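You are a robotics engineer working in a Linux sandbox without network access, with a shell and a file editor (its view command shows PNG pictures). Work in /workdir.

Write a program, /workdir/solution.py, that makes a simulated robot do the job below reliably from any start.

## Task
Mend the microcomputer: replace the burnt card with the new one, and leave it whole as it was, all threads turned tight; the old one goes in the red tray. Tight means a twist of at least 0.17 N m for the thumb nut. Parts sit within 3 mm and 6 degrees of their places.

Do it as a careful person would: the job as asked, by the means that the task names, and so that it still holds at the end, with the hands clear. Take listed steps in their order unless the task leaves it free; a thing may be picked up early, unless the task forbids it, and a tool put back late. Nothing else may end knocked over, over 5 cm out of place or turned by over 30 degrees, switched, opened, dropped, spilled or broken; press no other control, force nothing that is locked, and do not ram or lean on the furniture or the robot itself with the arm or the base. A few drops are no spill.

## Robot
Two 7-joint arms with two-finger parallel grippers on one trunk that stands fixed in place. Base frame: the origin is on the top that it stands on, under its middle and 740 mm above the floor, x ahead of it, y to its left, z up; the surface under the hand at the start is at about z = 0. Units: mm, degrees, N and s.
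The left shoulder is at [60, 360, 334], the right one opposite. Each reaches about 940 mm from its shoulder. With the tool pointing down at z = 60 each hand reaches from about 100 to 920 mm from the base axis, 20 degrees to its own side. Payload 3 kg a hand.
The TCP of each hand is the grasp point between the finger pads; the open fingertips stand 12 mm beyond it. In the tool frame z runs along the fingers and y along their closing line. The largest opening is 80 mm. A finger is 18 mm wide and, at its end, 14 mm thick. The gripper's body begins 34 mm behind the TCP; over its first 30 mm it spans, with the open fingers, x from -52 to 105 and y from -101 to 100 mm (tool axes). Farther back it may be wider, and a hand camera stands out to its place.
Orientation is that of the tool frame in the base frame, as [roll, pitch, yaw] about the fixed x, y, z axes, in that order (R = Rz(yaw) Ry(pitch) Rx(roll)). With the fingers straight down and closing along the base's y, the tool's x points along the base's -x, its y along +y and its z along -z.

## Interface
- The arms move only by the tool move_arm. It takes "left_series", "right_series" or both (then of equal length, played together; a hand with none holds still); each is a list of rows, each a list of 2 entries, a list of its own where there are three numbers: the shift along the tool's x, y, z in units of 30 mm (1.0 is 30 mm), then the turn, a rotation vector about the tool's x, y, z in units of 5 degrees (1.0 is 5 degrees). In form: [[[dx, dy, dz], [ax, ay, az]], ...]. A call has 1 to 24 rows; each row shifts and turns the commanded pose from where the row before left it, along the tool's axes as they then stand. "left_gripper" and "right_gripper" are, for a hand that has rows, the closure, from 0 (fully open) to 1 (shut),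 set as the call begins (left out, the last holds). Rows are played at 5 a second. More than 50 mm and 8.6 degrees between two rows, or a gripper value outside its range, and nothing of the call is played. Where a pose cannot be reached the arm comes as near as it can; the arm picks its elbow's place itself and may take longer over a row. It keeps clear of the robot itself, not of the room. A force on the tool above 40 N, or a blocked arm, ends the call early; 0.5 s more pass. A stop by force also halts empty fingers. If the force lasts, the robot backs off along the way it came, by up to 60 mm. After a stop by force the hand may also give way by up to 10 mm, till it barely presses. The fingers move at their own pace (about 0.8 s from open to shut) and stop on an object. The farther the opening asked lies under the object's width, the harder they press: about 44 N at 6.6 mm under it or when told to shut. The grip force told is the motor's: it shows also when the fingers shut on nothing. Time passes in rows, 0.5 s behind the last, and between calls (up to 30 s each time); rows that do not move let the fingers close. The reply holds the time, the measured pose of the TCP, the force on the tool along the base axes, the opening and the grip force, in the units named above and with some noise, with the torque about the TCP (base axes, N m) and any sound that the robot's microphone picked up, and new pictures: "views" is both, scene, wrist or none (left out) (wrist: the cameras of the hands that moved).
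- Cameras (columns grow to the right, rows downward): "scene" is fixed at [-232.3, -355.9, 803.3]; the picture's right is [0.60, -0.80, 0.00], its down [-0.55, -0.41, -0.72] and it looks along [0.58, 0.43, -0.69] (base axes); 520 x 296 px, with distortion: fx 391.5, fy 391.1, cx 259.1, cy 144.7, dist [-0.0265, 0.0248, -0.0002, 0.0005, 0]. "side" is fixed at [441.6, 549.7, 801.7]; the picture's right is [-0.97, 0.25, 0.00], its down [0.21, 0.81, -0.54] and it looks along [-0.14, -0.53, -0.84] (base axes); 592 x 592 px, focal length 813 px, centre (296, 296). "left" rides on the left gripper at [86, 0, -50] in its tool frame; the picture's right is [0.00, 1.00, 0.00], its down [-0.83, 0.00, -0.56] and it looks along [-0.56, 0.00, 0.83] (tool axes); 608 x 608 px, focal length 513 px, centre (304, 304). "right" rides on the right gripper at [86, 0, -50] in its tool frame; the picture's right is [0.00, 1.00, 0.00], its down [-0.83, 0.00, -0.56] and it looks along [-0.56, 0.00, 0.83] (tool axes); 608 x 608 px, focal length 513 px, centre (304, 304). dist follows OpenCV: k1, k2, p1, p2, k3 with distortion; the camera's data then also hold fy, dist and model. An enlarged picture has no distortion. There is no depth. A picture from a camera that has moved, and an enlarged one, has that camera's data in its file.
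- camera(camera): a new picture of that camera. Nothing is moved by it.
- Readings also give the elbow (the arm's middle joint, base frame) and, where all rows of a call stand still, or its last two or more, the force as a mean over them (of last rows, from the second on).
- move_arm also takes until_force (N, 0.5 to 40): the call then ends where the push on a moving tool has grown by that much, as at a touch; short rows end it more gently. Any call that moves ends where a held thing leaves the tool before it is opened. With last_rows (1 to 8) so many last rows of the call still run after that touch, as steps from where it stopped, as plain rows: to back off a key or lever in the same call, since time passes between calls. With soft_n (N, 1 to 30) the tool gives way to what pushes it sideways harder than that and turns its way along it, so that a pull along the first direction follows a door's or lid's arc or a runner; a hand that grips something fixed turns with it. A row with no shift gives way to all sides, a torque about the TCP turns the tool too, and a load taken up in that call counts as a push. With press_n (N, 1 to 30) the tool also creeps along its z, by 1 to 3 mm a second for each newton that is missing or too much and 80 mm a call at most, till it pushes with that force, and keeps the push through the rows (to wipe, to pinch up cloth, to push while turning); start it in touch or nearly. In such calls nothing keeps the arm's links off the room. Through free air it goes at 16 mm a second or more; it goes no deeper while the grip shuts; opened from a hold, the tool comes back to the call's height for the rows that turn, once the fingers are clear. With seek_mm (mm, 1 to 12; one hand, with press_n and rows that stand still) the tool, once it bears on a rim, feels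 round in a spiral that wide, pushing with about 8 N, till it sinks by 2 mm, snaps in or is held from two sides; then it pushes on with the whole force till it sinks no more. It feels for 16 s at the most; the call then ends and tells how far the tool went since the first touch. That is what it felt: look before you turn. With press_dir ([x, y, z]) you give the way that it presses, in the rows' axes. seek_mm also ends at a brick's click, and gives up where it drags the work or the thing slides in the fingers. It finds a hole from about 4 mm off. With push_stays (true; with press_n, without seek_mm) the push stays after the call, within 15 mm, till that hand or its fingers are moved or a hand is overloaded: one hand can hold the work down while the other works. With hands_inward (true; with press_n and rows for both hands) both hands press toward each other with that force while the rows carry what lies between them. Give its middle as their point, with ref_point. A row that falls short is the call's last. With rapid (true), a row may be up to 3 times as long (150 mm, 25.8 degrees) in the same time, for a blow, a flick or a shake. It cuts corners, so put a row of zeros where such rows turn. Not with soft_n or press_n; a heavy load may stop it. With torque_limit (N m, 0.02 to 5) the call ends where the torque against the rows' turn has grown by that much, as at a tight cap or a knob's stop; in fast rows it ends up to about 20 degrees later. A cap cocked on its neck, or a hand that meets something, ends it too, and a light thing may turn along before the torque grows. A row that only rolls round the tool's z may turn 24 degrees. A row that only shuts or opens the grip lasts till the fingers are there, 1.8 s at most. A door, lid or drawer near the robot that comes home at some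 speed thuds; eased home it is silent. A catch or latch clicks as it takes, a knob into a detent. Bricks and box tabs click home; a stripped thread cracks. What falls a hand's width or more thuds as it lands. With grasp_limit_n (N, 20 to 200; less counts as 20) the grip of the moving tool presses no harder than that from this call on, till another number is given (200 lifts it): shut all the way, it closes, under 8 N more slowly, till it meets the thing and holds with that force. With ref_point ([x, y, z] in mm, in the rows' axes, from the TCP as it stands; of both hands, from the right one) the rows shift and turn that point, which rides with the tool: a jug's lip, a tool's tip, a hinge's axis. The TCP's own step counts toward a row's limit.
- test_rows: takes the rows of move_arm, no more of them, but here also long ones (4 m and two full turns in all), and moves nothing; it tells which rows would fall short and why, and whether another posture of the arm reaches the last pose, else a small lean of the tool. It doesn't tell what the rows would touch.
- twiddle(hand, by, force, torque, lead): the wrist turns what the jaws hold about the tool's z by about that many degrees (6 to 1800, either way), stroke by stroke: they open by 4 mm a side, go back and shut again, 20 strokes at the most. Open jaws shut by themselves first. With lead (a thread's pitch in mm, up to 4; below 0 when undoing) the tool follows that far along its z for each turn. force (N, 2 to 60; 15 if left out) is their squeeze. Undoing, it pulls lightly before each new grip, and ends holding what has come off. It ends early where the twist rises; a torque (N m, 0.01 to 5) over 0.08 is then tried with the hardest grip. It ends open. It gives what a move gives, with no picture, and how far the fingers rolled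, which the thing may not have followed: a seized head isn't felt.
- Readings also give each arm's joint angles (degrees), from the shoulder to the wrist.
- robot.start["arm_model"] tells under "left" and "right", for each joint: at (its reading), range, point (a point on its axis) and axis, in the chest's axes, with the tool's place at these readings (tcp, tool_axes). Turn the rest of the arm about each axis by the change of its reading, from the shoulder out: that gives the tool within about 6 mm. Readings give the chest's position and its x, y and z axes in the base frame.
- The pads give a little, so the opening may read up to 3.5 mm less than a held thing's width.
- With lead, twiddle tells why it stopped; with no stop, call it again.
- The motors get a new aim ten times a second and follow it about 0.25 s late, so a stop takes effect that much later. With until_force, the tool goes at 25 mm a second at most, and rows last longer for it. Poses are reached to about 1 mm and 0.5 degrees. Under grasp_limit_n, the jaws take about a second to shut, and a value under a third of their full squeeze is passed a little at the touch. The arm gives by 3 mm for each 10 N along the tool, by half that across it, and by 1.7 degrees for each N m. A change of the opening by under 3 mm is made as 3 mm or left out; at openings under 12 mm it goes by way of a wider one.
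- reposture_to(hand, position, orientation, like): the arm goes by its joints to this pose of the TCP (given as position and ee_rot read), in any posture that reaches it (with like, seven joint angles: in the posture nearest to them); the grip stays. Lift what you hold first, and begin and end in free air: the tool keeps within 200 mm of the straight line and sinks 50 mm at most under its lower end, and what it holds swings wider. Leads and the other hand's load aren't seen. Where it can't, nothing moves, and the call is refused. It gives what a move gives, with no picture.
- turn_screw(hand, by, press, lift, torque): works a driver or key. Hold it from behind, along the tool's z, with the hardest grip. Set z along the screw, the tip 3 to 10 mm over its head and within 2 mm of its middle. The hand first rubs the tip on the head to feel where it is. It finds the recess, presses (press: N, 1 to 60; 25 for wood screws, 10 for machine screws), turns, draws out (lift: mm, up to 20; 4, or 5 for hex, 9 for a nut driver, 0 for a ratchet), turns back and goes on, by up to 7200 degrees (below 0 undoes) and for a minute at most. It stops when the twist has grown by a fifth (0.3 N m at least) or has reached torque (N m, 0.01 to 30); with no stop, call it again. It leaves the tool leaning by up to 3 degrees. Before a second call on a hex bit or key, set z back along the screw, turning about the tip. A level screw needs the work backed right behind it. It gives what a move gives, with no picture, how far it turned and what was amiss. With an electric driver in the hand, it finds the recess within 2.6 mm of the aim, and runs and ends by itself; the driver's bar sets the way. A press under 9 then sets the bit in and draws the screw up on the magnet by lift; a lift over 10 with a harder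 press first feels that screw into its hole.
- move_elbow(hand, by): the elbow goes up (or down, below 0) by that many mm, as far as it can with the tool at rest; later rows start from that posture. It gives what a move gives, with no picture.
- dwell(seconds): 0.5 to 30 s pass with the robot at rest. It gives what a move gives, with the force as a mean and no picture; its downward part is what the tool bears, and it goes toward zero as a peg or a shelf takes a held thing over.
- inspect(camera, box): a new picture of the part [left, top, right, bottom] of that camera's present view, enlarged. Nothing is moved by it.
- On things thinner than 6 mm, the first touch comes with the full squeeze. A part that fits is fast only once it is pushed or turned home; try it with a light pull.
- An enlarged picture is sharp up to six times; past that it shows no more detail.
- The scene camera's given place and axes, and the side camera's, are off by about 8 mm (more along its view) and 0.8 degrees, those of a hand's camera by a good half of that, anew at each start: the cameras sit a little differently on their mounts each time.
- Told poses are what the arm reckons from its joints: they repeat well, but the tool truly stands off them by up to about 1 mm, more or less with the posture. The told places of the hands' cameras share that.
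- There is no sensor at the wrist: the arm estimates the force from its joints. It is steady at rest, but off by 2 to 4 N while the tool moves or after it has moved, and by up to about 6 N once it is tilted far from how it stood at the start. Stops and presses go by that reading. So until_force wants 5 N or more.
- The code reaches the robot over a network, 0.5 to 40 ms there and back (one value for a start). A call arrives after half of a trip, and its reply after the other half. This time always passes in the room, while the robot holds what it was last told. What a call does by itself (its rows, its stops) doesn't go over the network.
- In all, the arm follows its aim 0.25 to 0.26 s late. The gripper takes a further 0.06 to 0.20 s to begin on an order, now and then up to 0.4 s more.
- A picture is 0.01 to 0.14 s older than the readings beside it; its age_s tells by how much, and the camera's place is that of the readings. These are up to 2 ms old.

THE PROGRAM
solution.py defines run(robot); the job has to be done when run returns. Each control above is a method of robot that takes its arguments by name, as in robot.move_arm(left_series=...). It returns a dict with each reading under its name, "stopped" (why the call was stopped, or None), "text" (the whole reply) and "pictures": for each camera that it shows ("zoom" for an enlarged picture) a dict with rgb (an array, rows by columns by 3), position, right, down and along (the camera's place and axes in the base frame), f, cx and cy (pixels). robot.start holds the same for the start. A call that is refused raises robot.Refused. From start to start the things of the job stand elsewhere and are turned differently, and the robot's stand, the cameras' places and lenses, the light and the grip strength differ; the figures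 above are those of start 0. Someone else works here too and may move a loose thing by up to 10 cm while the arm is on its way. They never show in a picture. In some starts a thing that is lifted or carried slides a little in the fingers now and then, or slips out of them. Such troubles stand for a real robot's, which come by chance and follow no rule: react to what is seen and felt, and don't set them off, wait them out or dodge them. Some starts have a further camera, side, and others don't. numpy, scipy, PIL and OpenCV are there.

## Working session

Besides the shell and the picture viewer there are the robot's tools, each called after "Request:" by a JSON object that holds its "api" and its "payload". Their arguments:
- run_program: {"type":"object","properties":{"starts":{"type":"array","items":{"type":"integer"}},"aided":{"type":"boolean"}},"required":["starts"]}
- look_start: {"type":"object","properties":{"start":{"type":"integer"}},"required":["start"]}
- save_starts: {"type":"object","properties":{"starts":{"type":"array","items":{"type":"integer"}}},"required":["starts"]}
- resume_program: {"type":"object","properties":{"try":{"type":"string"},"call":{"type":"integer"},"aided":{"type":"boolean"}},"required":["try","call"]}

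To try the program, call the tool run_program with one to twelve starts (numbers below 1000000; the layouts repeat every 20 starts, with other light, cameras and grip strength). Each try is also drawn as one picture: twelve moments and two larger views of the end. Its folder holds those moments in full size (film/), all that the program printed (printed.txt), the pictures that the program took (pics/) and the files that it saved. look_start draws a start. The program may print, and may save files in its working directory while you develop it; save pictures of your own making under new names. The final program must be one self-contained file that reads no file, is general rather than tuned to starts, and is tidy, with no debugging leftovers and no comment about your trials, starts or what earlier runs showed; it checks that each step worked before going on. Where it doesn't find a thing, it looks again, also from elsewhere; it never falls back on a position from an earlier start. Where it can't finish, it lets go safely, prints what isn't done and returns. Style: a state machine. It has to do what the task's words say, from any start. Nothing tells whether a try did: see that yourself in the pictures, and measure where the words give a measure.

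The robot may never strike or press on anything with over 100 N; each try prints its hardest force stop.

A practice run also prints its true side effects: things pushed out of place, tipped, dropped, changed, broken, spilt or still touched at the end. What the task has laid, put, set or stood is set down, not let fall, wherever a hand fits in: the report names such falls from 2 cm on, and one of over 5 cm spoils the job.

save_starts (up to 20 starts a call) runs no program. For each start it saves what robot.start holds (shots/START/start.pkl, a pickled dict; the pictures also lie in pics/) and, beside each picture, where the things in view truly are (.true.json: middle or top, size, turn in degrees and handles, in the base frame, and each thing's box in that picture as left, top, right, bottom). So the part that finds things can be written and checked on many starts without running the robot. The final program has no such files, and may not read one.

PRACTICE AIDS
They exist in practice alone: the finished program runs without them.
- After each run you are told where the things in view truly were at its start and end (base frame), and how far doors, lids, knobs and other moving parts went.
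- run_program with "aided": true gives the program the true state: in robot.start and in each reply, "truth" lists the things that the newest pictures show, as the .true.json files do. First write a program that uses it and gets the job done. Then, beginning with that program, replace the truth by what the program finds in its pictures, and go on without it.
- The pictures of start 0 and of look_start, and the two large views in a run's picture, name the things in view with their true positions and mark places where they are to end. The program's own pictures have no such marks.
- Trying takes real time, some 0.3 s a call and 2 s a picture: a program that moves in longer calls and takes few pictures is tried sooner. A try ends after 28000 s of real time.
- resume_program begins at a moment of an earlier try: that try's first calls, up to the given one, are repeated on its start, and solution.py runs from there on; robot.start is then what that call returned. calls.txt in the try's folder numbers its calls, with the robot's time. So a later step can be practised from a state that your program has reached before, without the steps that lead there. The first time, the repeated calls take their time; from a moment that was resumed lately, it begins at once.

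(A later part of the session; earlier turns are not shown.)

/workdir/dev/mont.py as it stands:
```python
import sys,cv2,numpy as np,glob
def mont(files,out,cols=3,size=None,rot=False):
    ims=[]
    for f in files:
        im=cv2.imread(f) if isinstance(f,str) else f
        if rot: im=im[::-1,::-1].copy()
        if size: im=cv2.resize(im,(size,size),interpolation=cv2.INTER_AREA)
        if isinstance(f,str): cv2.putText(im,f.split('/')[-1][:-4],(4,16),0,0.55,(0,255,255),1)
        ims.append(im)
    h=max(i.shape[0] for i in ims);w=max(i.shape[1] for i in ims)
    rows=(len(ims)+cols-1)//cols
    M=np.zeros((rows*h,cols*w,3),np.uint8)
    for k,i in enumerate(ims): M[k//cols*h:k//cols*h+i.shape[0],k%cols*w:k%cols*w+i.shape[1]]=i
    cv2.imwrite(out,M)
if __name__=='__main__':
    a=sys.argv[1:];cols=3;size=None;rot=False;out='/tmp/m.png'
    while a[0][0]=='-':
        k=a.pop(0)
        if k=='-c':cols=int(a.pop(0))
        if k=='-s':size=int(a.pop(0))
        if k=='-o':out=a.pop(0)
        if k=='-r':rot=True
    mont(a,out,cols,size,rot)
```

Request:
{"api": "run_program", "payload": {"starts": [0,6,8,14], "aided": true}}

```text
start 0: the program crashed; ended at 111 s after 79 calls; force stops 0; side effects: none; picture: runs/007_start0/film.png
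truly, at the start (base frame, mm): cage lid middle [280.0, -10.0, 115.0], turned -90.0 degrees; processor card middle [280.0, 32.0, 66.0], turned -90.0 degrees; new card middle [276.0, 155.0, 41.0], turned -83.0 degrees; program card middle [280.0, -24.0, 66.0], turned -90.0 degrees; serial card middle [280.0, -52.0, 66.0], turned -90.0 degrees; thumb nut middle [280.0, 62.0, 114.0], turned -90.0 degrees; thumb nut middle [280.0, -82.0, 114.0], turned -90.0 degrees; burnt card middle [280.0, 4.0, 66.0], turned -90.0 degrees; red tray top [260.0, -205.0, 4.0], turned 100.0 degrees; leaflet middle [511.0, 106.0, 133.0], turned -103.0 degrees; leaflet middle [640.0, -520.0, 133.0], turned -90.0 degrees; red rig board middle [333.0, -360.0, 11.0], turned -93.0 degrees; rig base middle [355.0, -520.0, 48.0], turned -90.0 degrees; card stand middle [276.0, 155.0, 22.0], turned -83.0 degrees; nylon spacer middle [261.0, -393.0, 8.0], turned -90.0 degrees; nylon spacer middle [257.0, -350.0, 8.0], turned -90.0 degrees
truly, at the end (base frame, mm): cage lid middle [280.0, -10.0, 115.0], turned -90.0 degrees; processor card middle [280.0, 32.0, 66.0], turned -90.0 degrees; new card middle [276.0, 155.0, 41.0], turned -83.0 degrees; program card middle [280.0, -24.0, 66.0], turned -90.0 degrees; serial card middle [280.0, -52.0, 66.0], turned -90.0 degrees; thumb nut middle [280.0, 62.0, 114.0], turned -90.0 degrees; thumb nut middle [550.0, 432.0, 9.0], turned -160.0 degrees; burnt card middle [280.0, 4.0, 66.0], turned -90.0 degrees; red tray top [260.0, -205.0, 4.0], turned 100.0 degrees; black cartridge middle [270.0, -976.0, 9.0], turned -84.0 degrees; teal t-shirt middle [305.0, 690.0, 24.0], its own corners (two of the hem, then the upper outer ends) [[321.0, 681.0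, 28.0], [113.0, 724.0, 2.0], [235.0, 792.0, 1.0], [316.0, 788.0, 69.0]], the middle of its top edge [237.0, 843.0, 24.0], 21% lying open; leaflet middle [511.0, 106.0, 133.0], turned -103.0 degrees
Traceback (most recent call last):
  File "solution.py", line 545, in run
    put(L, 520, 540, 16, -90, 40)
    ~~~^^^^^^^^^^^^^^^^^^^^^^^^^^
  File "solution.py", line 530, in put
    A.travel(hand_pose(x, y, z + 50, yaw), 320); A.look(); true('cage lid', 'nuts')
    ~~~~~~~~^^^^^^^^^^^^^^^^^^^^^^^^^^^^^^^^^^^
  File "solution.py", line 461, in travel
    self.go(over, swing=True, **options)
    ~~~~~~~^^^^^^^^^^^^^^^^^^^^^^^^^^^^^
  File "solution.py", line 440, in go
    raise Trouble(f'the {self.hand} hand did not get where it was sent')
<run_path>.Trouble: the left hand did not get where it was sent

start 6: the program crashed; ended at 231 s after 160 calls; force stops 0; side effects: cage nut is still touched; picture: runs/007_start6/film.png
truly, at the start (base frame, mm): cage lid middle [280.0, -10.0, 115.0], turned -90.0 degrees; new card middle [157.0, 144.0, 41.0], turned -77.0 degrees; thumb nut middle [280.0, 62.0, 114.0], turned -90.0 degrees; thumb nut middle [280.0, -82.0, 114.0], turned -90.0 degrees; leaflet middle [602.0, -51.0, 133.0], turned -102.0 degrees; leaflet middle [640.0, -520.0, 133.0], turned -90.0 degrees; white rig board middle [423.0, -360.0, 11.0], turned -88.0 degrees; red rig board middle [333.0, -360.0, 11.0], turned -93.0 degrees; card cage middle [280.0, -10.0, 58.0], turned -90.0 degrees; red tray middle [324.0, -213.0, 13.0], turned -89.0 degrees; rig base middle [355.0, -520.0, 48.0], turned -90.0 degrees
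truly, at the end (base frame, mm): cage lid middle [279.0, -9.0, 115.0], turned -91.0 degrees; new card middle [157.0, 144.0, 41.0], turned -77.0 degrees; thumb nut middle [269.0, 340.0, 243.0], turned 135.0 degrees; thumb nut middle [519.0, 542.0, 9.0], turned -179.0 degrees; card stand middle [157.0, 144.0, 22.0], turned -77.0 degrees; teal t-shirt middle [305.0, 690.0, 24.0], its own corners (two of the hem, then the upper outer ends) [[321.0, 681.0, 28.0], [113.0, 724.0, 2.0], [235.0, 792.0, 1.0], [316.0, 788.0, 69.0]], the middle of its top edge [237.0, 843.0, 24.0], 21% lying open; card cage middle [279.0, -10.0, 58.0], turned -91.0 degrees
Traceback (most recent call last):
  File "solution.py", line 549, in run
    put(R, 270, 340, 16, 90, 40)
    ~~~^^^^^^^^^^^^^^^^^^^^^^^^^
  File "solution.py", line 530, in put
    A.travel(hand_pose(x, y, z + 50, yaw), 320); A.look(); true('cage lid', 'nuts')
    ~~~~~~~~^^^^^^^^^^^^^^^^^^^^^^^^^^^^^^^^^^^
  File "solution.py", line 463, in travel
    self.go(goal)
    ~~~~~~~^^^^^^
  File "solution.py", line 440, in go
    raise Trouble(f'the {self.hand} hand did not get where it was sent')
<run_path>.Trouble: the right hand did not get where it was sent

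start 8: the program crashed; ended at 244 s after 172 calls; force stops 1, the hardest at 40 N; side effects: none; picture: runs/007_start8/film.png
truly, at the start (base frame, mm): cage lid middle [230.0, -60.0, 115.0], turned -90.0 degrees; processor card middle [230.0, -18.0, 66.0], turned -90.0 degrees; new card middle [139.0, 103.0, 41.0], turned -106.0 degrees; program card middle [230.0, -74.0, 66.0], turned -90.0 degrees; serial card middle [230.0, -102.0, 66.0], turned -90.0 degrees; thumb nut middle [230.0, 12.0, 114.0], turned -90.0 degrees; thumb nut middle [230.0, -132.0, 114.0], turned -90.0 degrees; burnt card middle [230.0, -46.0, 66.0], turned -90.0 degrees; red tray top [206.0, -231.0, 4.0], turned 80.0 degrees; leaflet middle [590.0, -570.0, 133.0], turned -90.0 degrees; leaflet middle [494.0, -38.0, 133.0], turned -104.0 degrees; white rig board middle [373.0, -410.0, 11.0], turned -88.0 degrees; red rig board middle [283.0, -410.0, 11.0], turned -93.0 degrees; rig base middle [305.0, -570.0, 48.0], turned -90.0 degrees; nylon spacer middle [211.0, -443.0, 8.0], turned -90.0 degrees; nylon spacer middle [207.0, -486.0, 8.0], turned -90.0 degrees
truly, at the end (base frame, mm): cage lid middle [229.0, -60.0, 115.0], turned -90.0 degrees; processor card middle [229.0, -18.0, 66.0], turned -90.0 degrees; new card middle [139.0, 103.0, 41.0], turned -106.0 degrees; program card middle [229.0, -74.0, 66.0], turned -90.0 degrees; serial card middle [229.0, -102.0, 66.0], turned -90.0 degrees; thumb nut middle [271.0, 340.0, 9.0], turned -172.0 degrees; thumb nut middle [520.0, 538.0, 9.0], turned -135.0 degrees; burnt card middle [229.0, -46.0, 66.0], turned -90.0 degrees; red tray top [206.0, -231.0, 4.0], turned 80.0 degrees; leaflet middle [494.0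, -38.0, 133.0], turned -104.0 degrees
Traceback (most recent call last):
  File "solution.py", line 550, in run
    R.stand_by()
    ~~~~~~~~~~^^
  File "solution.py", line 481, in stand_by
    self.travel(hand_pose(140, -810 * self.sense, 380, -50 * self.sense), 380)
    ~~~~~~~~~~~^^^^^^^^^^^^^^^^^^^^^^^^^^^^^^^^^^^^^^^^^^^^^^^^^^^^^^^^^^^^^^^
  File "solution.py", line 461, in travel
    self.go(over, swing=True, **options)
    ~~~~~~~^^^^^^^^^^^^^^^^^^^^^^^^^^^^^
  File "solution.py", line 440, in go
    raise Trouble(f'the {self.hand} hand did not get where it was sent')
<run_path>.Trouble: the right hand did not get where it was sent

start 14: the program crashed; ended at 230 s after 163 calls; force stops 0; side effects: cage nut is still touched; picture: runs/007_start14/film.png
truly, at the start (base frame, mm): cage lid middle [230.0, -10.0, 115.0], turned -90.0 degrees; processor card middle [230.0, 32.0, 66.0], turned -90.0 degrees; new card middle [145.0, 136.0, 41.0], turned -127.0 degrees; program card middle [230.0, -24.0, 66.0], turned -90.0 degrees; serial card middle [230.0, -52.0, 66.0], turned -90.0 degrees; thumb nut middle [230.0, 62.0, 114.0], turned -90.0 degrees; thumb nut middle [230.0, -82.0, 114.0], turned -90.0 degrees; burnt card middle [230.0, 4.0, 66.0], turned -90.0 degrees; red tray top [290.0, -222.0, 4.0], turned 96.0 degrees; leaflet middle [590.0, -520.0, 133.0], turned -90.0 degrees; white rig board middle [373.0, -360.0, 11.0], turned -88.0 degrees; leaflet middle [544.0, -53.0, 133.0], turned -77.0 degrees; red rig board middle [283.0, -360.0, 11.0], turned -93.0 degrees; red tray middle [290.0, -222.0, 13.0], turned -84.0 degrees; rig base middle [305.0, -520.0, 48.0], turned -90.0 degrees; nylon spacer middle [211.0, -307.0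, 8.0], turned -90.0 degrees
truly, at the end (base frame, mm): cage lid middle [230.0, -10.0, 115.0], turned -90.0 degrees; processor card middle [230.0, 32.0, 66.0], turned -90.0 degrees; new card middle [145.0, 136.0, 41.0], turned -127.0 degrees; program card middle [230.0, -24.0, 66.0], turned -90.0 degrees; serial card middle [230.0, -52.0, 66.0], turned -90.0 degrees; thumb nut middle [270.0, 340.0, 239.0], turned -174.0 degrees; thumb nut middle [520.0, 541.0, 9.0], turned -127.0 degrees; burnt card middle [230.0, 4.0, 66.0], turned -90.0 degrees; red tray top [290.0, -222.0, 4.0], turned 96.0 degrees; card stand middle [145.0, 136.0, 22.0], turned -127.0 degrees; teal t-shirt middle [255.0, 690.0, 24.0], its own corners (two of the hem, then the upper outer ends) [[270.0, 681.0, 28.0], [63.0, 724.0, 2.0], [185.0, 792.0, 1.0], [265.0, 788.0, 69.0]], the middle of its top edge [187.0, 843.0, 24.0], 21% lying open; card cage middle [230.0, -10.0, 58.0], turned -90.0 degrees
Traceback (most recent call last):
  File "solution.py", line 549, in run
    put(R, 270, 340, 16, 90, 40)
    ~~~^^^^^^^^^^^^^^^^^^^^^^^^^
  File "solution.py", line 530, in put
    A.travel(hand_pose(x, y, z + 50, yaw), 320); A.look(); true('cage lid', 'nuts')
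    ~~~~~~~~^^^^^^^^^^^^^^^^^^^^^^^^^^^^^^^^^^^
  File "solution.py", line 463, in travel
    self.go(goal)
    ~~~~~~~^^^^^^
  File "solution.py", line 440, in go
    raise Trouble(f'the {self.hand} hand did not get where it was sent')
<run_path>.Trouble: the right hand did not get where it was sent
```

```bash
cd /workdir; cut -c1-250 runs/007_start0/log.txt | sed -n '5,200p'
```

```text
  #3 t6.5 R go<travel<stand_by p[141.9 -810.3 379.2] y-49.8 F[-1.1, -1.3, -1.5] T[0.06, -0.03, 0.07] w79.9 g0 q[-36, -22, -38, 130, -14, 68, -17] 
  #4 t8.2 L go p[471.1 399.8 430.0] y0.1 F[1.0, 0.7, 0.2] T[0.1, 0.0, 0.04] w79.9 g0 q[1, -3, -5, 106, -2, 111, -4] 
  #5 picture {'camera': 'left'}
  #6 t10.9 L go p[272.0 14.6 427.9] y-0.1 F[1.8, 3.9, -2.7] T[-0.3, 0.35, 0.24] w79.9 g0 q[20, -15, 22, 119, 27, 101, 40] 
  #7 picture {'camera': 'left'}
  #8 t12.7 L go<travel<calib p[281.0 -13.5 330.7] y0.2 F[-0.8, 2.4, -1.5] T[-0.21, -0.12, 0.02] w79.9 g0 q[21, -23, 35, 139, 15, 62, 47] 
  #9 t13.8 L go<travel<calib p[281.8 -12.6 219.4] y-0.3 F[1.0, 1.4, -0.7] T[-0.17, 0.17, 0.19] w79.9 g0 q[19, -12, 40, 147, 11, 42, 50] 
  #10 picture {'camera': 'left'}
  #11 t15.1 L roll<calib p[281.1 -12.2 218.8] y-90.6 F[0.5, 0.6, 0.4] T[0.11, 0.04, -0.01] w79.9 g0 q[30, -10, 29, 148, 7, 41, -36] 
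  #12 picture {'camera': 'left'}
  #13 t16.4 L roll<calib p[281.5 -12.3 218.9] y-180.6 F[0.4, 0.6, 1.1] T[-0.01, -0.04, 0.01] w79.9 g0 q[40, -10, 19, 148, 5, 41, -125] 
  #14 picture {'camera': 'left'}
mount [3.72 1.47 4.55 | 0.13 0.00 -0.21] lid [279.88 -9.23 105.00 | 0.00 0.00 0.09]
    TRUE cage lid ([280.0, -10.0, 115.0], -90.0, 0, [103.0, 128.0])
    TRUE nuts [([280.0, 62.0, 114.0], -90.0, 0), ([280.0, -82.0, 114.0], -90.0, 0)]
  #15 t19.9 L go<undo p[281.2 -81.6 200.6] y-89.2 F[1.2, 1.2, -1.8] T[-0.12, 0.23, 0.03] w33.7 g0 q[37, 2, 26, 137, -2, 40, -24] 
  #16 picture {'camera': 'left'}
lid [279.70 -9.38 105.00 | 0.00 0.00 0.07] 1.0
    TRUE cage lid ([280.0, -10.0, 115.0], -90.0, 0, [103.0, 128.0])
    TRUE nuts [([280.0, 62.0, 114.0], -90.0, 0), ([280.0, -82.0, 114.0], -90.0, 0)]
  #17 t20.9 L go<undo p[279.3 -81.4 149.6] y-90.3 F[1.5, -0.9, 0.0] T[0.12, 0.18, 0.09] w33.7 g0 q[37, 9, 25, 138, -7, 33, -21] 
  #18 picture {'camera': 'left'}
lid [279.98 -8.92 105.00 | 0.00 0.00 0.00] 0.77
    TRUE cage lid ([280.0, -10.0, 115.0], -90.0, 0, [103.0, 128.0])
    TRUE nuts [([280.0, 62.0, 114.0], -90.0, 0), ([280.0, -82.0, 114.0], -90.0, 0)]
  #19 t22.9 L roll<undo p[279.1 -81.5 149.8] y-249.5 F[0.3, 0.2, -0.7] T[0.07, 0.07, 0.11] w33.7 g0 q[16, 12, 45, 138, -15, 33, -174] 
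  #20 t23.6 L go<undo p[279.3 -81.3 134.4] y-248.0 F[0.5, 1.6, -0.3] T[-0.1, 0.06, 0.03] w33.7 g0 q[18, 14, 43, 138, -19, 32, -170] 
  #21 picture {'camera': 'left'}
  #22 t24.5 L go<undo p[279.9 -80.7 120.3] y-248.5 F[1.6, 0.9, 0.5] T[-0.08, 0.07, 0.0] w33.7 g0 q[19, 17, 41, 138, -22, 30, -169] 
  #23 t25.2 L go<settle<undo p[280.4 -81.5 120.2] y-248.5 F[1.6, 1.0, 0.6] T[-0.1, 0.11, -0.03] w33.7 g0 q[19, 17, 41, 138, -22, 30, -169] 
  #24 t25.9 L go<settle<undo p[279.4 -81.8 120.1] y-248.5 F[1.7, 0.9, 0.4] T[-0.05, 0.11, -0.07] w33.7 g0 q[20, 17, 41, 137, -23, 31, -168] 
  #25 t26.6 L go<settle<undo p[280.3 -81.4 120.0] y-248.5 F[1.4, 0.7, 0.0] T[-0.03, 0.12, -0.07] w33.7 g0 q[19, 17, 41, 138, -22, 30, -169] 
  #26 picture {'camera': 'left'}
  #27 t28.3 L shut<undo p[279.9 -81.6 119.9] y-248.5 F[-0.9, -0.5, -0.2] T[-0.12, 0.16, -0.03] w24.4 g26 q[19, 17, 41, 138, -22, 30, -169] 
  #28 t31.2 L roll<undo p[280.6 -81.9 120.6] y31.9 F[0.9, -1.4, 1.3] T[-0.22, 0.03, 0.09] w24.4 g26 q[60, 12, 2, 138, -1, 28, 96] 
  #29 t32.1 L open<undo p[279.9 -80.8 119.7] y31.5 F[0.4, 1.3, 0.0] T[-0.24, -0.02, 0.14] w32.2 g0 q[60, 12, 2, 139, -1, 28, 96] 
  #30 t35.0 L roll<undo p[279.8 -81.0 120.3] y-248.9 F[1.4, 1.5, -0.1] T[-0.07, 0.04, 0.09] w32.2 g0 q[19, 17, 41, 138, -22, 30, -169] 
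  #31 t35.7 L go<undo p[279.8 -81.1 120.4] y-247.9 F[2.6, 2.1, -0.2] T[-0.11, 0.17, 0.07] w32.2 g0 q[19, 17, 41, 137, -22, 31, -168] 
  #32 t37.4 L shut<undo p[279.7 -81.1 120.3] y-247.9 F[2.6, 1.8, 0.2] T[-0.08, 0.13, 0.07] w24.1 g26 q[19, 17, 41, 138, -22, 30, -168] 
  #33 t40.3 L roll<undo p[281.3 -81.6 120.7] y32.5 F[2.9, 2.7, -0.9] T[-0.26, -0.08, -0.01] w23.7 g26 q[63, 12, 0, 138, 0, 28, 96] 
  #34 t41.2 L open<undo p[280.1 -81.4 120.7] y32.0 F[-0.3, 2.0, -1.6] T[-0.2, -0.11, 0.03] w31.8 g0 q[63, 12, 0, 138, 0, 28, 96] 
  #35 t44.1 L roll<undo p[280.1 -81.3 120.6] y-248.2 F[-0.2, 2.1, 0.2] T[-0.18, 0.04, -0.01] w31.8 g0 q[19, 17, 41, 137, -22, 31, -168] 
  #36 t44.8 L go<undo p[279.9 -81.2 121.2] y-248.3 F[1.5, 2.2, -0.7] T[-0.11, 0.19, 0.0] w31.8 g0 q[19, 17, 42, 138, -22, 30, -169] 
  #37 t46.4 L shut<undo p[280.2 -81.3 121.1] y-248.2 F[1.4, 1.5, -0.4] T[-0.05, 0.17, 0.0] w22.9 g26 q[19, 17, 42, 138, -22, 30, -169] 
  #38 t49.3 L roll<undo p[281.1 -81.6 121.9] y32.3 F[5.4, 0.0, -0.3] T[-0.08, 0.13, 0.09] w22.9 g26 q[63, 12, 0, 138, 0, 28, 96] 
  #39 t50.7 L open<undo p[279.7 -81.4 121.9] y31.7 F[1.9, 1.2, -0.6] T[-0.18, 0.17, 0.03] w31.8 g0 q[63, 12, 0, 139, 0, 28, 95] 
  #40 t53.6 L roll<undo p[279.8 -81.1 121.5] y-248.8 F[1.4, 0.7, -0.4] T[-0.05, 0.13, 0.01] w31.8 g0 q[20, 16, 41, 138, -21, 30, -169] 
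  #41 t54.4 L go<undo p[279.6 -81.3 122.6] y-247.9 F[1.1, 0.8, -0.6] T[-0.05, 0.15, -0.02] w31.8 g0 q[20, 16, 41, 138, -21, 31, -169] 
  #42 picture {'camera': 'left'}
    TRUE cage lid ([280.0, -10.0, 115.0], -90.0, 0, [103.0, 128.0])
    TRUE nuts [([280.0, 62.0, 114.0], -90.0, 0), ([280.0, -82.0, 116.0], 32.0, 0)]
  #43 t55.8 L shut<undo p[280.3 -82.2 122.6] y-247.8 F[2.9, -2.3, -0.1] T[-0.08, 0.21, 0.0] w23.7 g26 q[20, 16, 41, 137, -21, 31, -169] 
  #44 t59.2 L roll<undo p[280.2 -82.1 123.1] y32.2 F[1.3, 1.2, 2.2] T[-0.14, 0.11, 0.13] w22.9 g26 q[60, 12, 3, 138, -1, 29, 96] 
  #45 t60.5 L feel<undo p[280.2 -82.1 123.1] y32.0 F[1.4, 0.8, -0.6] T[-0.15, 0.11, 0.11] w22.9 g25 q[59, 12, 3, 138, -1, 29, 96] stopped in row 4 (left hand): the force on the tool changed by as much as was asked; the commanded pose now lies on the 
  #46 t61.2 L go<undo p[280.2 -82.1 123.1] y32.0 F[1.5, 0.9, -0.6] T[-0.16, 0.12, 0.13] w22.9 g25 q[59, 12, 3, 138, -1, 29, 96] 
  #47 t62.2 L open<undo p[280.2 -82.1 123.1] y31.9 F[1.2, 0.9, -0.6] T[-0.14, 0.09, 0.1] w31.8 g0 q[59, 12, 3, 138, -1, 29, 96] 
  #48 t65.1 L roll<undo p[279.6 -82.4 122.9] y-248.3 F[1.6, 1.7, -1.4] T[-0.19, 0.28, 0.04] w31.8 g0 q[16, 17, 44, 138, -23, 31, -168] 
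  #49 t65.8 L go<undo p[280.2 -80.3 122.9] y-247.8 F[1.4, 1.5, -0.5] T[-0.17, 0.18, 0.05] w31.8 g0 q[16, 17, 44, 138, -23, 31, -167] 
  #50 t67.4 L shut<undo p[279.9 -80.7 123.0] y-248.3 F[1.0, 2.2, -0.4] T[-0.2, 0.15, 0.04] w23.7 g26 q[16, 17, 44, 137, -23, 31, -168] 
  #51 t70.3 L roll<undo p[280.5 -82.2 123.6] y32.0 F[0.7, -1.7, -0.7] T[-0.23, 0.08, -0.03] w22.9 g26 q[57, 12, 5, 138, -2, 29, 97] 
  #52 t71.8 L feel<undo p[280.5 -82.1 123.6] y32.2 F[0.5, -0.8, -2.2] T[-0.17, 0.3, -0.02] w22.9 g26 q[57, 12, 6, 138, -2, 29, 97] stopped in row 5 (left hand): the force on the tool changed by as much as was asked; the commanded pose now lies on the
  #53 t72.5 L go<undo p[280.5 -82.1 123.6] y32.2 F[1.9, -1.8, -2.1] T[-0.13, 0.29, -0.04] w22.9 g26 q[57, 12, 6, 138, -2, 29, 97] 
  #54 t73.4 L open<undo p[280.4 -80.8 124.5] y31.7 F[1.2, 2.9, -2.4] T[-0.32, 0.21, -0.09] w31.8 g0 q[57, 12, 6, 138, -2, 29, 96] 
  #55 t76.3 L roll<undo p[279.8 -80.5 124.1] y-248.5 F[0.7, 3.1, -1.3] T[-0.24, 0.09, 0.11] w31.8 g0 q[14, 17, 46, 137, -25, 32, -166] 
  #56 t77.0 L go<undo p[280.1 -81.5 123.9] y-248.3 F[0.6, 3.5, -0.1] T[-0.3, 0.09, 0.13] w31.8 g0 q[14, 18, 46, 137, -25, 32, -167] 
  #57 t78.1 L shut<undo p[280.2 -81.6 123.9] y-248.2 F[1.0, 3.5, 0.1] T[-0.34, 0.1, 0.1] w23.7 g26 q[14, 18, 46, 137, -25, 32, -167] 
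  #58 t81.0 L roll<undo p[279.9 -82.6 124.4] y32.1 F[1.1, -2.6, 0.7] T[-0.22, 0.23, 0.01] w22.9 g26 q[56, 12, 7, 138, -2, 29, 97] 
  #59 t82.4 L feel<undo p[279.9 -82.6 124.4] y32.3 F[1.4, 0.6, -0.5] T[-0.25, 0.13, 0.02] w22.9 g26 q[55, 12, 7, 138, -2, 29, 97] stopped in row 4 (left hand): the force on the tool changed by as much as was asked; the commanded pose now lies on the 
  #60 t83.1 L go<undo p[279.9 -82.6 124.4] y32.1 F[1.4, 0.6, -0.5] T[-0.26, 0.14, 0.04] w22.9 g26 q[55, 12, 7, 138, -2, 29, 97] 
  #61 t84.0 L open<undo p[280.3 -80.9 124.6] y31.6 F[1.5, 0.9, -0.3] T[-0.13, 0.07, 0.02] w31.8 g0 q[55, 11, 7, 139, -2, 29, 97] 
  #62 t86.9 L roll<undo p[280.2 -81.7 125.0] y-248.7 F[0.2, 1.3, -2.0] T[-0.08, 0.02, 0.08] w31.8 g0 q[12, 18, 48, 137, -26, 32, -166] 
  #63 t87.6 L go<undo p[280.1 -81.6 124.9] y-248.2 F[0.3, 1.5, -1.9] T[-0.12, 0.04, 0.08] w31.8 g0 q[12, 18, 48, 137, -26, 32, -166] 
  #64 picture {'camera': 'left'}
    TRUE cage lid ([280.0, -10.0, 115.0], -90.0, 0, [103.0, 128.0])
    TRUE nuts [([280.0, 62.0, 114.0], -90.0, 0), ([280.0, -82.0, 119.0], 122.0, 0)]
  #65 t88.8 L shut<undo p[280.1 -81.4 124.8] y-248.2 F[1.5, 1.1, -1.7] T[-0.07, 0.08, 0.11] w23.7 g26 q[12, 18, 48, 138, -26, 32, -165] 
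  #66 t91.8 L roll<undo p[279.8 -82.3 125.4] y32.5 F[1.9, -3.3, 1.9] T[0.14, 0.23, -0.01] w22.9 g26 q[54, 11, 8, 138, -3, 29, 98] 
  #67 t93.0 L feel<undo p[279.8 -82.3 125.4] y32.6 F[0.7, -0.2, 1.3] T[0.0, 0.19, 0.04] w22.9 g27 q[54, 11, 8, 138, -3, 29, 98] stopped in row 4 (left hand): the force on the tool changed by as much as was asked; the commanded pose now lies on the ro
  #68 t93.7 L go<undo p[279.8 -82.3 125.4] y32.1 F[2.7, -2.1, 1.0] T[-0.02, 0.19, 0.02] w22.9 g26 q[54, 11, 8, 138, -3, 29, 98] 
  #69 t94.8 L open<undo p[279.1 -81.5 125.3] y32.1 F[0.0, 1.3, 0.9] T[-0.09, 0.05, -0.01] w31.8 g0 q[54, 11, 8, 139, -3, 29, 98] 
  #70 t97.7 L roll<undo p[279.7 -81.3 125.4] y-248.4 F[1.4, 1.3, -0.6] T[-0.19, 0.15, -0.01] w31.8 g0 q[11, 19, 49, 137, -27, 32, -165] 
  #71 t98.4 L go<undo p[279.5 -81.3 125.2] y-247.9 F[1.0, 0.9, -0.6] T[-0.14, 0.12, 0.0] w31.8 g0 q[11, 19, 49, 137, -27, 32, -165] 
  #72 t100.0 L shut<undo p[279.8 -81.2 125.2] y-247.9 F[0.9, 0.6, -0.6] T[-0.12, 0.1, -0.02] w23.7 g26 q[11, 19, 49, 137, -27, 32, -165] 
  #73 t103.0 L roll<undo p[279.7 -82.3 126.0] y32.4 F[0.3, -3.0, -0.2] T[-0.07, 0.16, 0.03] w22.9 g26 q[53, 11, 9, 139, -3, 29, 98] 
  #74 t104.6 L feel<undo p[280.0 -81.9 130.4] y32.1 F[0.8, -0.5, -0.9] T[-0.08, 0.12, 0.01] w22.9 g26 q[53, 11, 9, 139, -3, 29, 98] 
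  #75 picture {'camera': 'left'}
    TRUE cage lid ([280.0, -10.0, 115.0], -90.0, 0, [103.0, 128.0])
    TRUE nuts [([280.0, 62.0, 114.0], -90.0, 0), ([280.0, -81.0, 124.0], -58.0, 0)]
  #76 t105.5 L go<rise<undo p[279.7 -81.5 150.1] y32.0 F[0.3, 0.7, -3.9] T[-0.03, 0.09, 0.06] w22.9 g27 q[53, 8, 10, 138, -2, 32, 97] 
  #77 picture {'camera': 'left'}
    TRUE cage lid ([280.0, -10.0, 115.0], -90.0, 0, [103.0, 128.0])
    TRUE nuts [([280.0, 62.0, 114.0], -90.0, 0), ([280.0, -81.0, 144.0], -58.0, 0)]
  #78 t106.8 L go<rise<travel<put p[279.7 -80.9 320.0] y32.0 F[2.6, 2.0, -2.3] T[-0.23, 0.33, -0.04] w22.9 g26 q[51, -8, 11, 130, 2, 58, 93] 
  #79 t110.6 L go<travel<put p[538.9 483.9 319.4] y-80.2 F[0.5, 0.7, -1.4] T[-0.12, 0.06, -0.02] w0.0 g27 q[29, -11, -42, 129, -8, 59, -88] heard: thud | stopped in row 16 (left hand): the held thing left the tool; the commanded pose is now the measu
```

```bash
cd /workdir && for s in 6 8 14; do echo == $s; tail -n 14 runs/007_start$s/log.txt | cut -c1-420; done
```

```text
== 6
  #151 t217.6 R go<undo p[280.9 61.8 125.5] y-32.4 F[1.0, -0.3, -0.1] T[0.21, 0.13, 0.17] w31.6 g0 q[47, 9, 13, 142, -5, 28, 98] 
  #152 t219.2 R shut<undo p[281.0 61.9 125.5] y-31.9 F[0.3, 0.0, 0.0] T[0.22, 0.07, 0.2] w23.6 g27 q[47, 9, 14, 142, -5, 28, 98] 
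  #153 t222.1 R roll<undo p[280.5 62.7 126.1] y248.2 F[0.2, 0.3, 3.4] T[0.12, 0.13, 0.01] w22.6 g28 q[6, 16, 53, 141, -26, 31, -167] 
  #154 t223.6 R feel<undo p[280.6 62.0 130.0] y247.9 F[0.1, 0.7, -1.1] T[-0.06, 0.05, -0.02] w22.6 g28 q[5, 15, 53, 141, -24, 31, -167] 
  #155 picture {'camera': 'right'}
    TRUE cage lid ([279.0, -9.0, 115.0], -91.0, 0, [103.0, 128.0])
    TRUE nuts [([280.0, 62.0, 124.0], -67.0, 0), ([519.0, 542.0, 9.0], -179.0, 0)]
  #156 t224.6 R go<rise<undo p[280.7 61.9 150.4] y247.8 F[1.8, -1.0, -1.7] T[0.19, 0.13, -0.05] w22.6 g28 q[1, 12, 58, 141, -18, 33, -172] 
  #157 picture {'camera': 'right'}
    TRUE cage lid ([279.0, -9.0, 115.0], -91.0, 0, [103.0, 128.0])
    TRUE nuts [([280.0, 61.0, 144.0], -67.0, 0), ([519.0, 542.0, 9.0], -179.0, 0)]
  #158 t225.9 R go<rise<travel<put p[281.0 62.0 319.7] y247.9 F[0.1, -0.5, -1.7] T[-0.1, 0.01, 0.08] w22.6 g28 q[3, -20, 55, 132, 20, 60, -200] 
  #159 t230.3 R go<travel<put p[269.5 340.3 317.9] y89.8 F[0.5, 0.4, 0.9] T[0.04, -0.06, 0.21] w22.6 g28 q[-69, -54, 112, 66, 48, 87, -36] 
  #160 t231.2 R go<travel<put p[270.0 340.1 249.7] y89.9 F[-0.9, -0.6, -0.4] T[0.09, -0.17, 0.13] w22.6 g27 q[-67, -56, 116, 73, 49, 79, -38] right hand out of reach, approached as far as the arm can: row 2 (row 2: the arm would meet the other arm; short by 14.0 mm and 0.0 degrees)
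== 8
  #163 t232.2 R go<travel<put p[270.6 340.7 67.0] y90.1 F[-0.8, 1.3, -0.2] T[-0.22, -0.12, -0.06] w23.7 g26 q[34, 73, 61, 75, -65, 67, 10] 
  #164 picture {'camera': 'right'}
    TRUE cage lid ([229.0, -60.0, 115.0], -90.0, 0, [103.0, 128.0])
    TRUE nuts [([271.0, 341.0, 62.0], -172.0, 1), ([520.0, 538.0, 9.0], -135.0, 0)]
  #165 t233.4 R go<put p[269.4 340.0 21.5] y90.1 F[0.3, 0.1, -0.1] T[0.0, -0.06, 0.01] w23.7 g26 q[36, 76, 57, 73, -66, 64, 10] 
  #166 t236.2 R feel<put p[271.1 340.3 13.9] y90.1 F[0.2, -0.3, 1.4] T[-0.01, 0.06, 0.08] w23.7 g27 q[36, 77, 57, 72, -66, 64, 9] stopped in row 11 (right hand): the force on the tool changed by as much as was asked; the commanded pose now lies on the row's line, as far along as the tool got
  #167 t237.2 R open<put p[270.5 339.1 14.2] y90.1 F[-0.8, 0.3, 0.6] T[-0.02, -0.01, -0.04] w39.6 g0 q[36, 77, 57, 72, -66, 63, 9] 
  #168 picture {'camera': 'right'}
  #169 t238.3 R go<put p[270.2 339.8 53.7] y90.1 F[-1.0, 0.6, -0.5] T[-0.14, -0.15, -0.09] w39.6 g0 q[35, 73, 58, 74, -63, 66, 9] 
  #170 picture {'camera': 'right'}
    TRUE cage lid ([229.0, -60.0, 115.0], -90.0, 0, [103.0, 128.0])
    TRUE nuts [([271.0, 340.0, 9.0], -172.0, 0), ([520.0, 538.0, 9.0], -135.0, 0)]
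  #171 t240.7 R go<rise<travel<stand_by p[270.3 340.2 380.7] y90.1 F[0.1, 0.5, -1.1] T[-0.03, 0.04, -0.1] w39.6 g0 q[39, 54, 71, 56, -51, 96, 1] 
  #172 t243.8 R go<travel<stand_by p[609.6 1.3 381.0] y53.3 F[0.0, 0.7, 0.0] T[-0.15, 0.08, -0.16] w39.6 g0 q[-21, 44, 79, 84, -43, 87, 4] stops so far: 1, the hardest at 40 N | stopped in row 13 (right hand): the force on the tool passed its limit at 40 N (the readings are from after the stop); the commanded pose is now the measured one
== 14
  #154 t216.7 R go<undo p[229.2 61.7 125.5] y-26.7 F[0.5, -2.0, -0.9] T[0.04, -0.18, 0.05] w31.9 g0 q[47, 7, 19, 146, -5, 26, 98] 
  #155 t217.8 R shut<undo p[229.9 61.9 125.7] y-26.3 F[1.8, -1.1, 0.1] T[-0.06, -0.23, 0.05] w23.6 g26 q[47, 7, 20, 146, -4, 27, 97] 
  #156 t220.7 R roll<undo p[229.6 62.1 126.3] y254.1 F[0.6, -1.0, 3.6] T[0.17, -0.01, -0.01] w23.2 g26 q[10, 12, 54, 145, -20, 28, -171] 
  #157 t222.4 R feel<undo p[229.7 61.8 129.7] y253.6 F[1.6, -0.8, -0.7] T[0.06, -0.02, -0.03] w23.2 g26 q[10, 11, 55, 145, -19, 29, -171] 
  #158 picture {'camera': 'right'}
    TRUE cage lid ([230.0, -10.0, 115.0], -90.0, 0, [103.0, 128.0])
    TRUE nuts [([230.0, 62.0, 123.0], -10.0, 0), ([520.0, 541.0, 9.0], -127.0, 0)]
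  #159 t223.6 R go<rise<undo p[230.0 61.4 150.0] y253.6 F[0.8, -1.0, -2.4] T[0.19, -0.05, 0.03] w23.2 g26 q[6, 6, 60, 145, -10, 31, -177] 
  #160 picture {'camera': 'right'}
    TRUE cage lid ([230.0, -10.0, 115.0], -90.0, 0, [103.0, 128.0])
    TRUE nuts [([230.0, 62.0, 144.0], -10.0, 0), ([520.0, 541.0, 9.0], -127.0, 0)]
  #161 t225.0 R go<rise<travel<put p[228.7 61.8 320.4] y253.6 F[0.7, -1.4, -0.9] T[0.17, -0.07, 0.09] w23.2 g26 q[14, -24, 50, 136, 21, 61, -202] 
  #162 t229.5 R go<travel<put p[270.9 340.4 320.1] y89.9 F[0.4, -2.4, -0.4] T[0.45, -0.12, 0.02] w23.2 g26 q[-69, -54, 113, 65, 47, 86, -36] 
  #163 t230.4 R go<travel<put p[270.1 340.4 245.6] y90.0 F[0.3, -1.1, 0.0] T[0.06, -0.2, -0.01] w23.2 g26 q[-67, -56, 117, 73, 49, 77, -38] right hand out of reach, approached as far as the arm can: row 2 (row 2: the arm would meet the other arm; short by 9.0 mm and 0.0 degrees)
```

View /workdir/runs/007_start8/film.png

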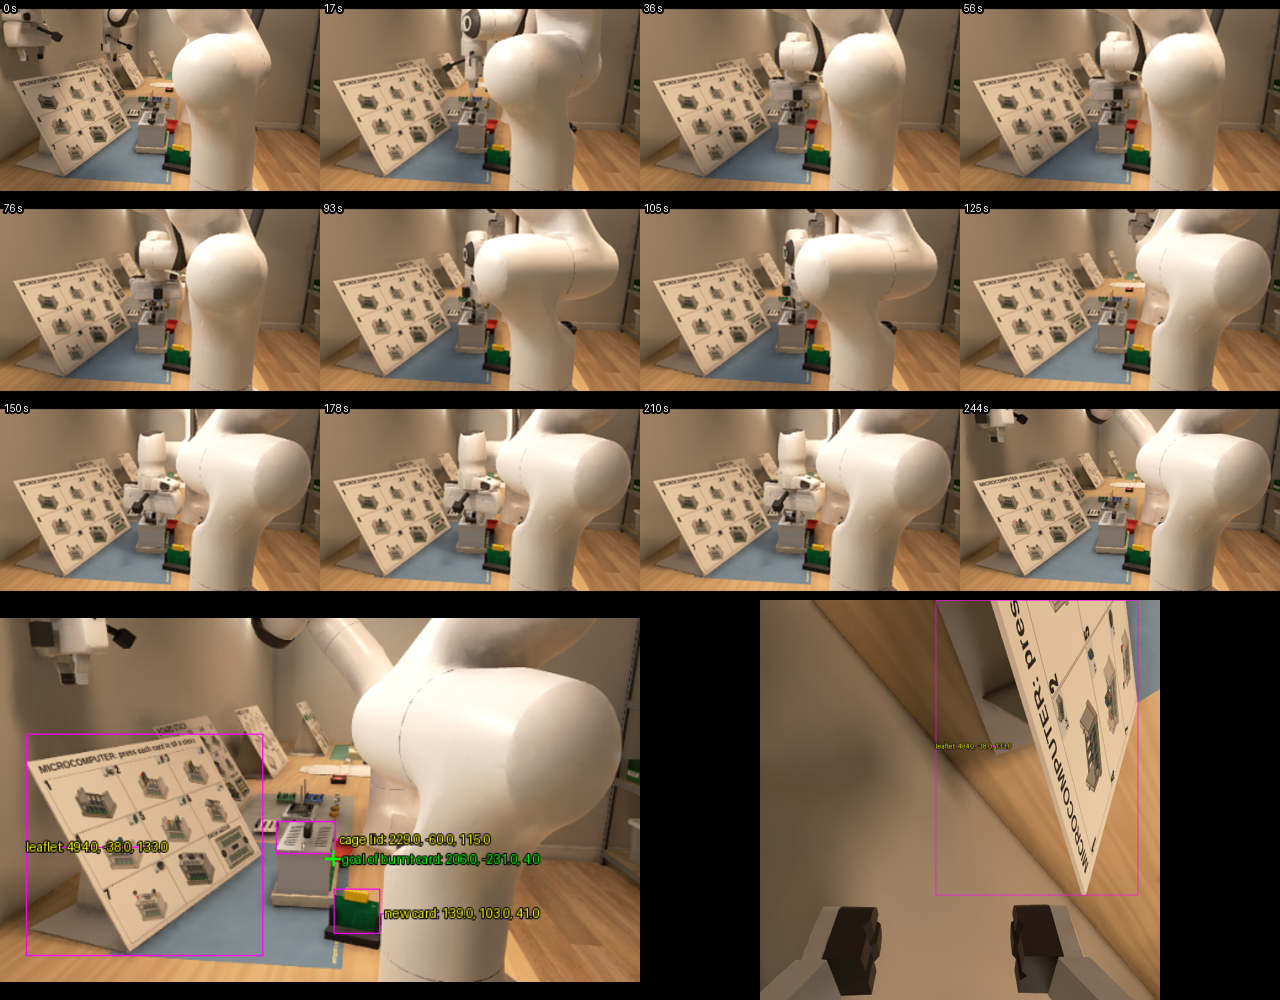

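```bash
cd /workdir && ls runs/007_start8/film; grep -n "#16[0-3]\|#15[89]" runs/007_start8/log.txt | cut -c1-300; grep -n "put\|stand_by\|calib" runs/007_start8/log.txt | head -30| cut -c1-200; cat runs/007_start8/printed.txt | tail -5
```

```text
00_0s.png
01_17s.png
02_36s.png
03_56s.png
04_76s.png
05_93s.png
06_105s.png
07_125s.png
08_150s.png
09_178s.png
10_210s.png
11_244s.png
194:  #158 picture {'camera': 'right'}
197:  #159 t223.5 R go<rise<undo p[229.5 12.7 150.2] y251.0 F[-0.5, -0.5, -0.5] T[0.01, -0.11, -0.19] w23.7 g26 q[26, -4, 40, 154, 5, 28, -189] 
198:  #160 picture {'camera': 'right'}
201:  #161 t224.9 R go<rise<travel<put p[229.1 13.2 319.4] y251.1 F[-0.2, 1.2, -1.0] T[-0.28, -0.06, -0.06] w23.7 g26 q[31, -27, 32, 144, 16, 60, -198] 
202:  #162 t229.4 R go<travel<put p[270.0 340.1 319.6] y90.0 F[0.0, -0.3, -1.1] T[-0.1, -0.22, -0.02] w23.7 g26 q[51, 39, 33, 68, -21, 78, -6] 
203:  #163 t232.2 R go<travel<put p[270.6 340.7 67.0] y90.1 F[-0.8, 1.3, -0.2] T[-0.22, -0.12, -0.06] w23.7 g26 q[34, 73, 61, 75, -65, 67, 10] 
4:  #2 t2.1 R go<rise<travel<stand_by p[490.4 -458.1 380.7] y0.1 F[0.0, 0.2, -0.2] T[0.0, 0.03, -0.14] w79.9 g0 q[-13, -20, 0, 133, 0, 67, -13] 
5:  #3 t5.3 R go<travel<stand_by p[140.1 -810.0 379.2] y-50.2 F[-0.2, 0.4, 0.6] T[0.0, -0.04, -0.03] w79.9 g0 q[-43, -21, -32, 130, -12, 68, -19] 
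10:  #8 t12.7 L go<travel<calib p[229.9 -59.9 329.5] y0.2 F[-0.7, 0.0, 1.0] T[0.0, 0.06, 0.1] w79.9 g0 q[26, -20, 39, 135, 14, 61, 56] 
11:  #9 t13.9 L go<travel<calib p[229.7 -60.3 220.1] y-0.3 F[-0.2, 0.1, 0.1] T[0.03, -0.02, 0.02] w79.9 g0 q[23, -8, 44, 144, 9, 42, 60] 
13:  #11 t15.2 L roll<calib p[230.2 -60.1 220.2] y-90.8 F[-0.8, 0.7, 0.5] T[-0.03, -0.14, 0.01] w79.9 g0 q[32, -7, 35, 144, 6, 42, -27] 
15:  #13 t16.6 L roll<calib p[230.5 -60.2 219.7] y-180.4 F[0.1, -0.1, 0.6] T[0.15, -0.11, 0.01] w79.9 g0 q[40, -7, 27, 144, 5, 42, -116] 
97:  #78 t106.9 L go<rise<travel<put p[229.2 -132.0 319.6] y24.5 F[-0.1, -0.5, -2.8] T[-0.03, -0.07, -0.02] w22.9 g26 q[56, -3, 14, 124, 1, 59, 94] 
98:  #79 t111.3 L go<travel<put p[521.3 540.0 318.2] y-90.0 F[0.3, -0.9, -0.8] T[0.08, -0.16, 0.02] w22.9 g25 q[21, -10, -41, 129, -8, 58, -105] 
99:  #80 t113.0 L go<travel<put p[519.9 540.5 66.1] y-89.9 F[0.6, 0.6, -0.2] T[-0.17, 0.06, 0.15] w22.9 g26 q[14, 25, -31, 136, 31, 25, -133] 
103:  #82 t114.2 L go<put p[520.0 539.4 22.1] y-89.9 F[0.0, 1.3, -0.8] T[-0.14, -0.01, 0.12] w22.9 g25 q[8, 31, -24, 134, 37, 20, -138] 
104:  #83 t116.9 L feel<put p[520.0 539.2 14.9] y-90.4 F[-2.2, 0.1, 0.8] T[-0.04, -0.26, 0.19] w22.9 g26 q[7, 32, -23, 133, 38, 20, -139] stopped in row 11 (left hand): the force on the tool changed b
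105:  #84 t118.1 L open<put p[520.0 539.2 14.9] y-90.4 F[-1.9, 0.1, 0.2] T[-0.01, -0.26, 0.21] w40.0 g0 q[7, 32, -23, 133, 38, 20, -139] 
107:  #86 t119.2 L go<put p[520.4 538.9 54.5] y-90.4 F[-0.7, 1.9, -0.5] T[-0.2, -0.01, 0.0] w40.0 g0 q[11, 26, -28, 135, 31, 24, -134] 
111:  #88 t121.4 L go<rise<travel<stand_by p[519.1 538.7 380.2] y-90.3 F[-0.3, 0.8, 1.6] T[-0.08, -0.05, -0.02] w40.0 g0 q[24, -15, -41, 123, -11, 68, -102] 
112:  #89 t125.4 L go<travel<stand_by p[140.9 809.2 381.1] y50.2 F[0.7, -0.8, 0.7] T[0.13, 0.01, -0.05] w40.0 g0 q[-26, -27, -46, 129, -20, 70, -12] 
113:  #90 t130.7 R go<travel<calib p[287.0 -91.0 332.7] y-4.0 F[-0.1, -0.2, -0.2] T[0.05, -0.03, -0.14] w79.9 g0 q[14, -41, 32, 151, 22, 67, 34] 
114:  #91 t131.6 R go<travel<calib p[228.0 -61.0 329.7] y0.2 F[-0.2, 0.2, -0.7] T[0.09, -0.09, -0.17] w79.9 g0 q[20, -45, 35, 152, 26, 69, 37] 
115:  #92 t132.9 R go<travel<calib p[229.9 -59.7 220.0] y-0.3 F[-1.2, 0.6, 0.2] T[-0.13, -0.09, 0.13] w79.9 g0 q[20, -33, 44, 161, 31, 48, 37] 
117:  #94 t134.3 R roll<calib p[230.1 -59.2 219.7] y90.2 F[0.2, 0.8, 0.6] T[-0.06, -0.01, -0.11] w79.9 g0 q[35, -28, 27, 162, 18, 44, -43] 
119:  #96 t135.7 R roll<calib p[229.7 -59.6 219.7] y180.1 F[-0.3, -0.1, 0.0] T[-0.02, 0.0, 0.01] w79.9 g0 q[52, -26, 8, 163, 6, 42, -124] 
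201:  #161 t224.9 R go<rise<travel<put p[229.1 13.2 319.4] y251.1 F[-0.2, 1.2, -1.0] T[-0.28, -0.06, -0.06] w23.7 g26 q[31, -27, 32, 144, 16, 60, -198] 
202:  #162 t229.4 R go<travel<put p[270.0 340.1 319.6] y90.0 F[0.0, -0.3, -1.1] T[-0.1, -0.22, -0.02] w23.7 g26 q[51, 39, 33, 68, -21, 78, -6] 
203:  #163 t232.2 R go<travel<put p[270.6 340.7 67.0] y90.1 F[-0.8, 1.3, -0.2] T[-0.22, -0.12, -0.06] w23.7 g26 q[34, 73, 61, 75, -65, 67, 10] 
207:  #165 t233.4 R go<put p[269.4 340.0 21.5] y90.1 F[0.3, 0.1, -0.1] T[0.0, -0.06, 0.01] w23.7 g26 q[36, 76, 57, 73, -66, 64, 10] 
208:  #166 t236.2 R feel<put p[271.1 340.3 13.9] y90.1 F[0.2, -0.3, 1.4] T[-0.01, 0.06, 0.08] w23.7 g27 q[36, 77, 57, 72, -66, 64, 9] stopped in row 11 (right hand): the force on the tool changed by a
209:  #167 t237.2 R open<put p[270.5 339.1 14.2] y90.1 F[-0.8, 0.3, 0.6] T[-0.02, -0.01, -0.04] w39.6 g0 q[36, 77, 57, 72, -66, 63, 9] 
211:  #169 t238.3 R go<put p[270.2 339.8 53.7] y90.1 F[-1.0, 0.6, -0.5] T[-0.14, -0.15, -0.09] w39.6 g0 q[35, 73, 58, 74, -63, 66, 9] 
215:  #171 t240.7 R go<rise<travel<stand_by p[270.3 340.2 380.7] y90.1 F[0.1, 0.5, -1.1] T[-0.03, 0.04, -0.1] w39.6 g0 q[39, 54, 71, 56, -51, 96, 1] 
216:  #172 t243.8 R go<travel<stand_by p[609.6 1.3 381.0] y53.3 F[0.0, 0.7, 0.0] T[-0.15, 0.08, -0.16] w39.6 g0 q[-21, 44, 79, 84, -43, 87, 4] stops so far: 1, the hardest at 40 N | stopped in row 13 
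    self.go(over, swing=True, **options)
    ~~~~~~~^^^^^^^^^^^^^^^^^^^^^^^^^^^^^
  File "solution.py", line 440, in go
    raise Trouble(f'the {self.hand} hand did not get where it was sent')
<run_path>.Trouble: the right hand did not get where it was sent
```

```bash
cd /workdir && python dev/mont.py -r -c 4 -s 450 runs/007_start*/pics/00[57]_left.png runs/005_start{1,11,15,18}/pics/00[5-7]_left.png; python dev/mont.py -c 4 -o /tmp/m2.png shots/{0,1,2,3,4,5,6,7,8,9,10,11,12,13,14,15,16,17,18,19}/pics/000_scene.png; python -c "
import cv2;i=cv2.imread('/tmp/m2.png');cv2.imwrite('/tmp/m2.png',cv2.resize(i,None,fx=.8,fy=.8,interpolation=cv2.INTER_AREA))"
```

```text
[ WARN:0@0.008] global loadsave.cpp:275 findDecoder imread_('runs/007_start*/pics/00[57]_left.png'): can't open/read file: check file path/integrity
Traceback (most recent call last):
  File "/workdir/dev/mont.py", line 23, in <module>
    mont(a,out,cols,size,rot)
    ~~~~^^^^^^^^^^^^^^^^^^^^^
  File "/workdir/dev/mont.py", line 6, in mont
    if rot: im=im[::-1,::-1].copy()
               ~~^^^^^^^^^^^
TypeError: 'NoneType' object is not subscriptable
```

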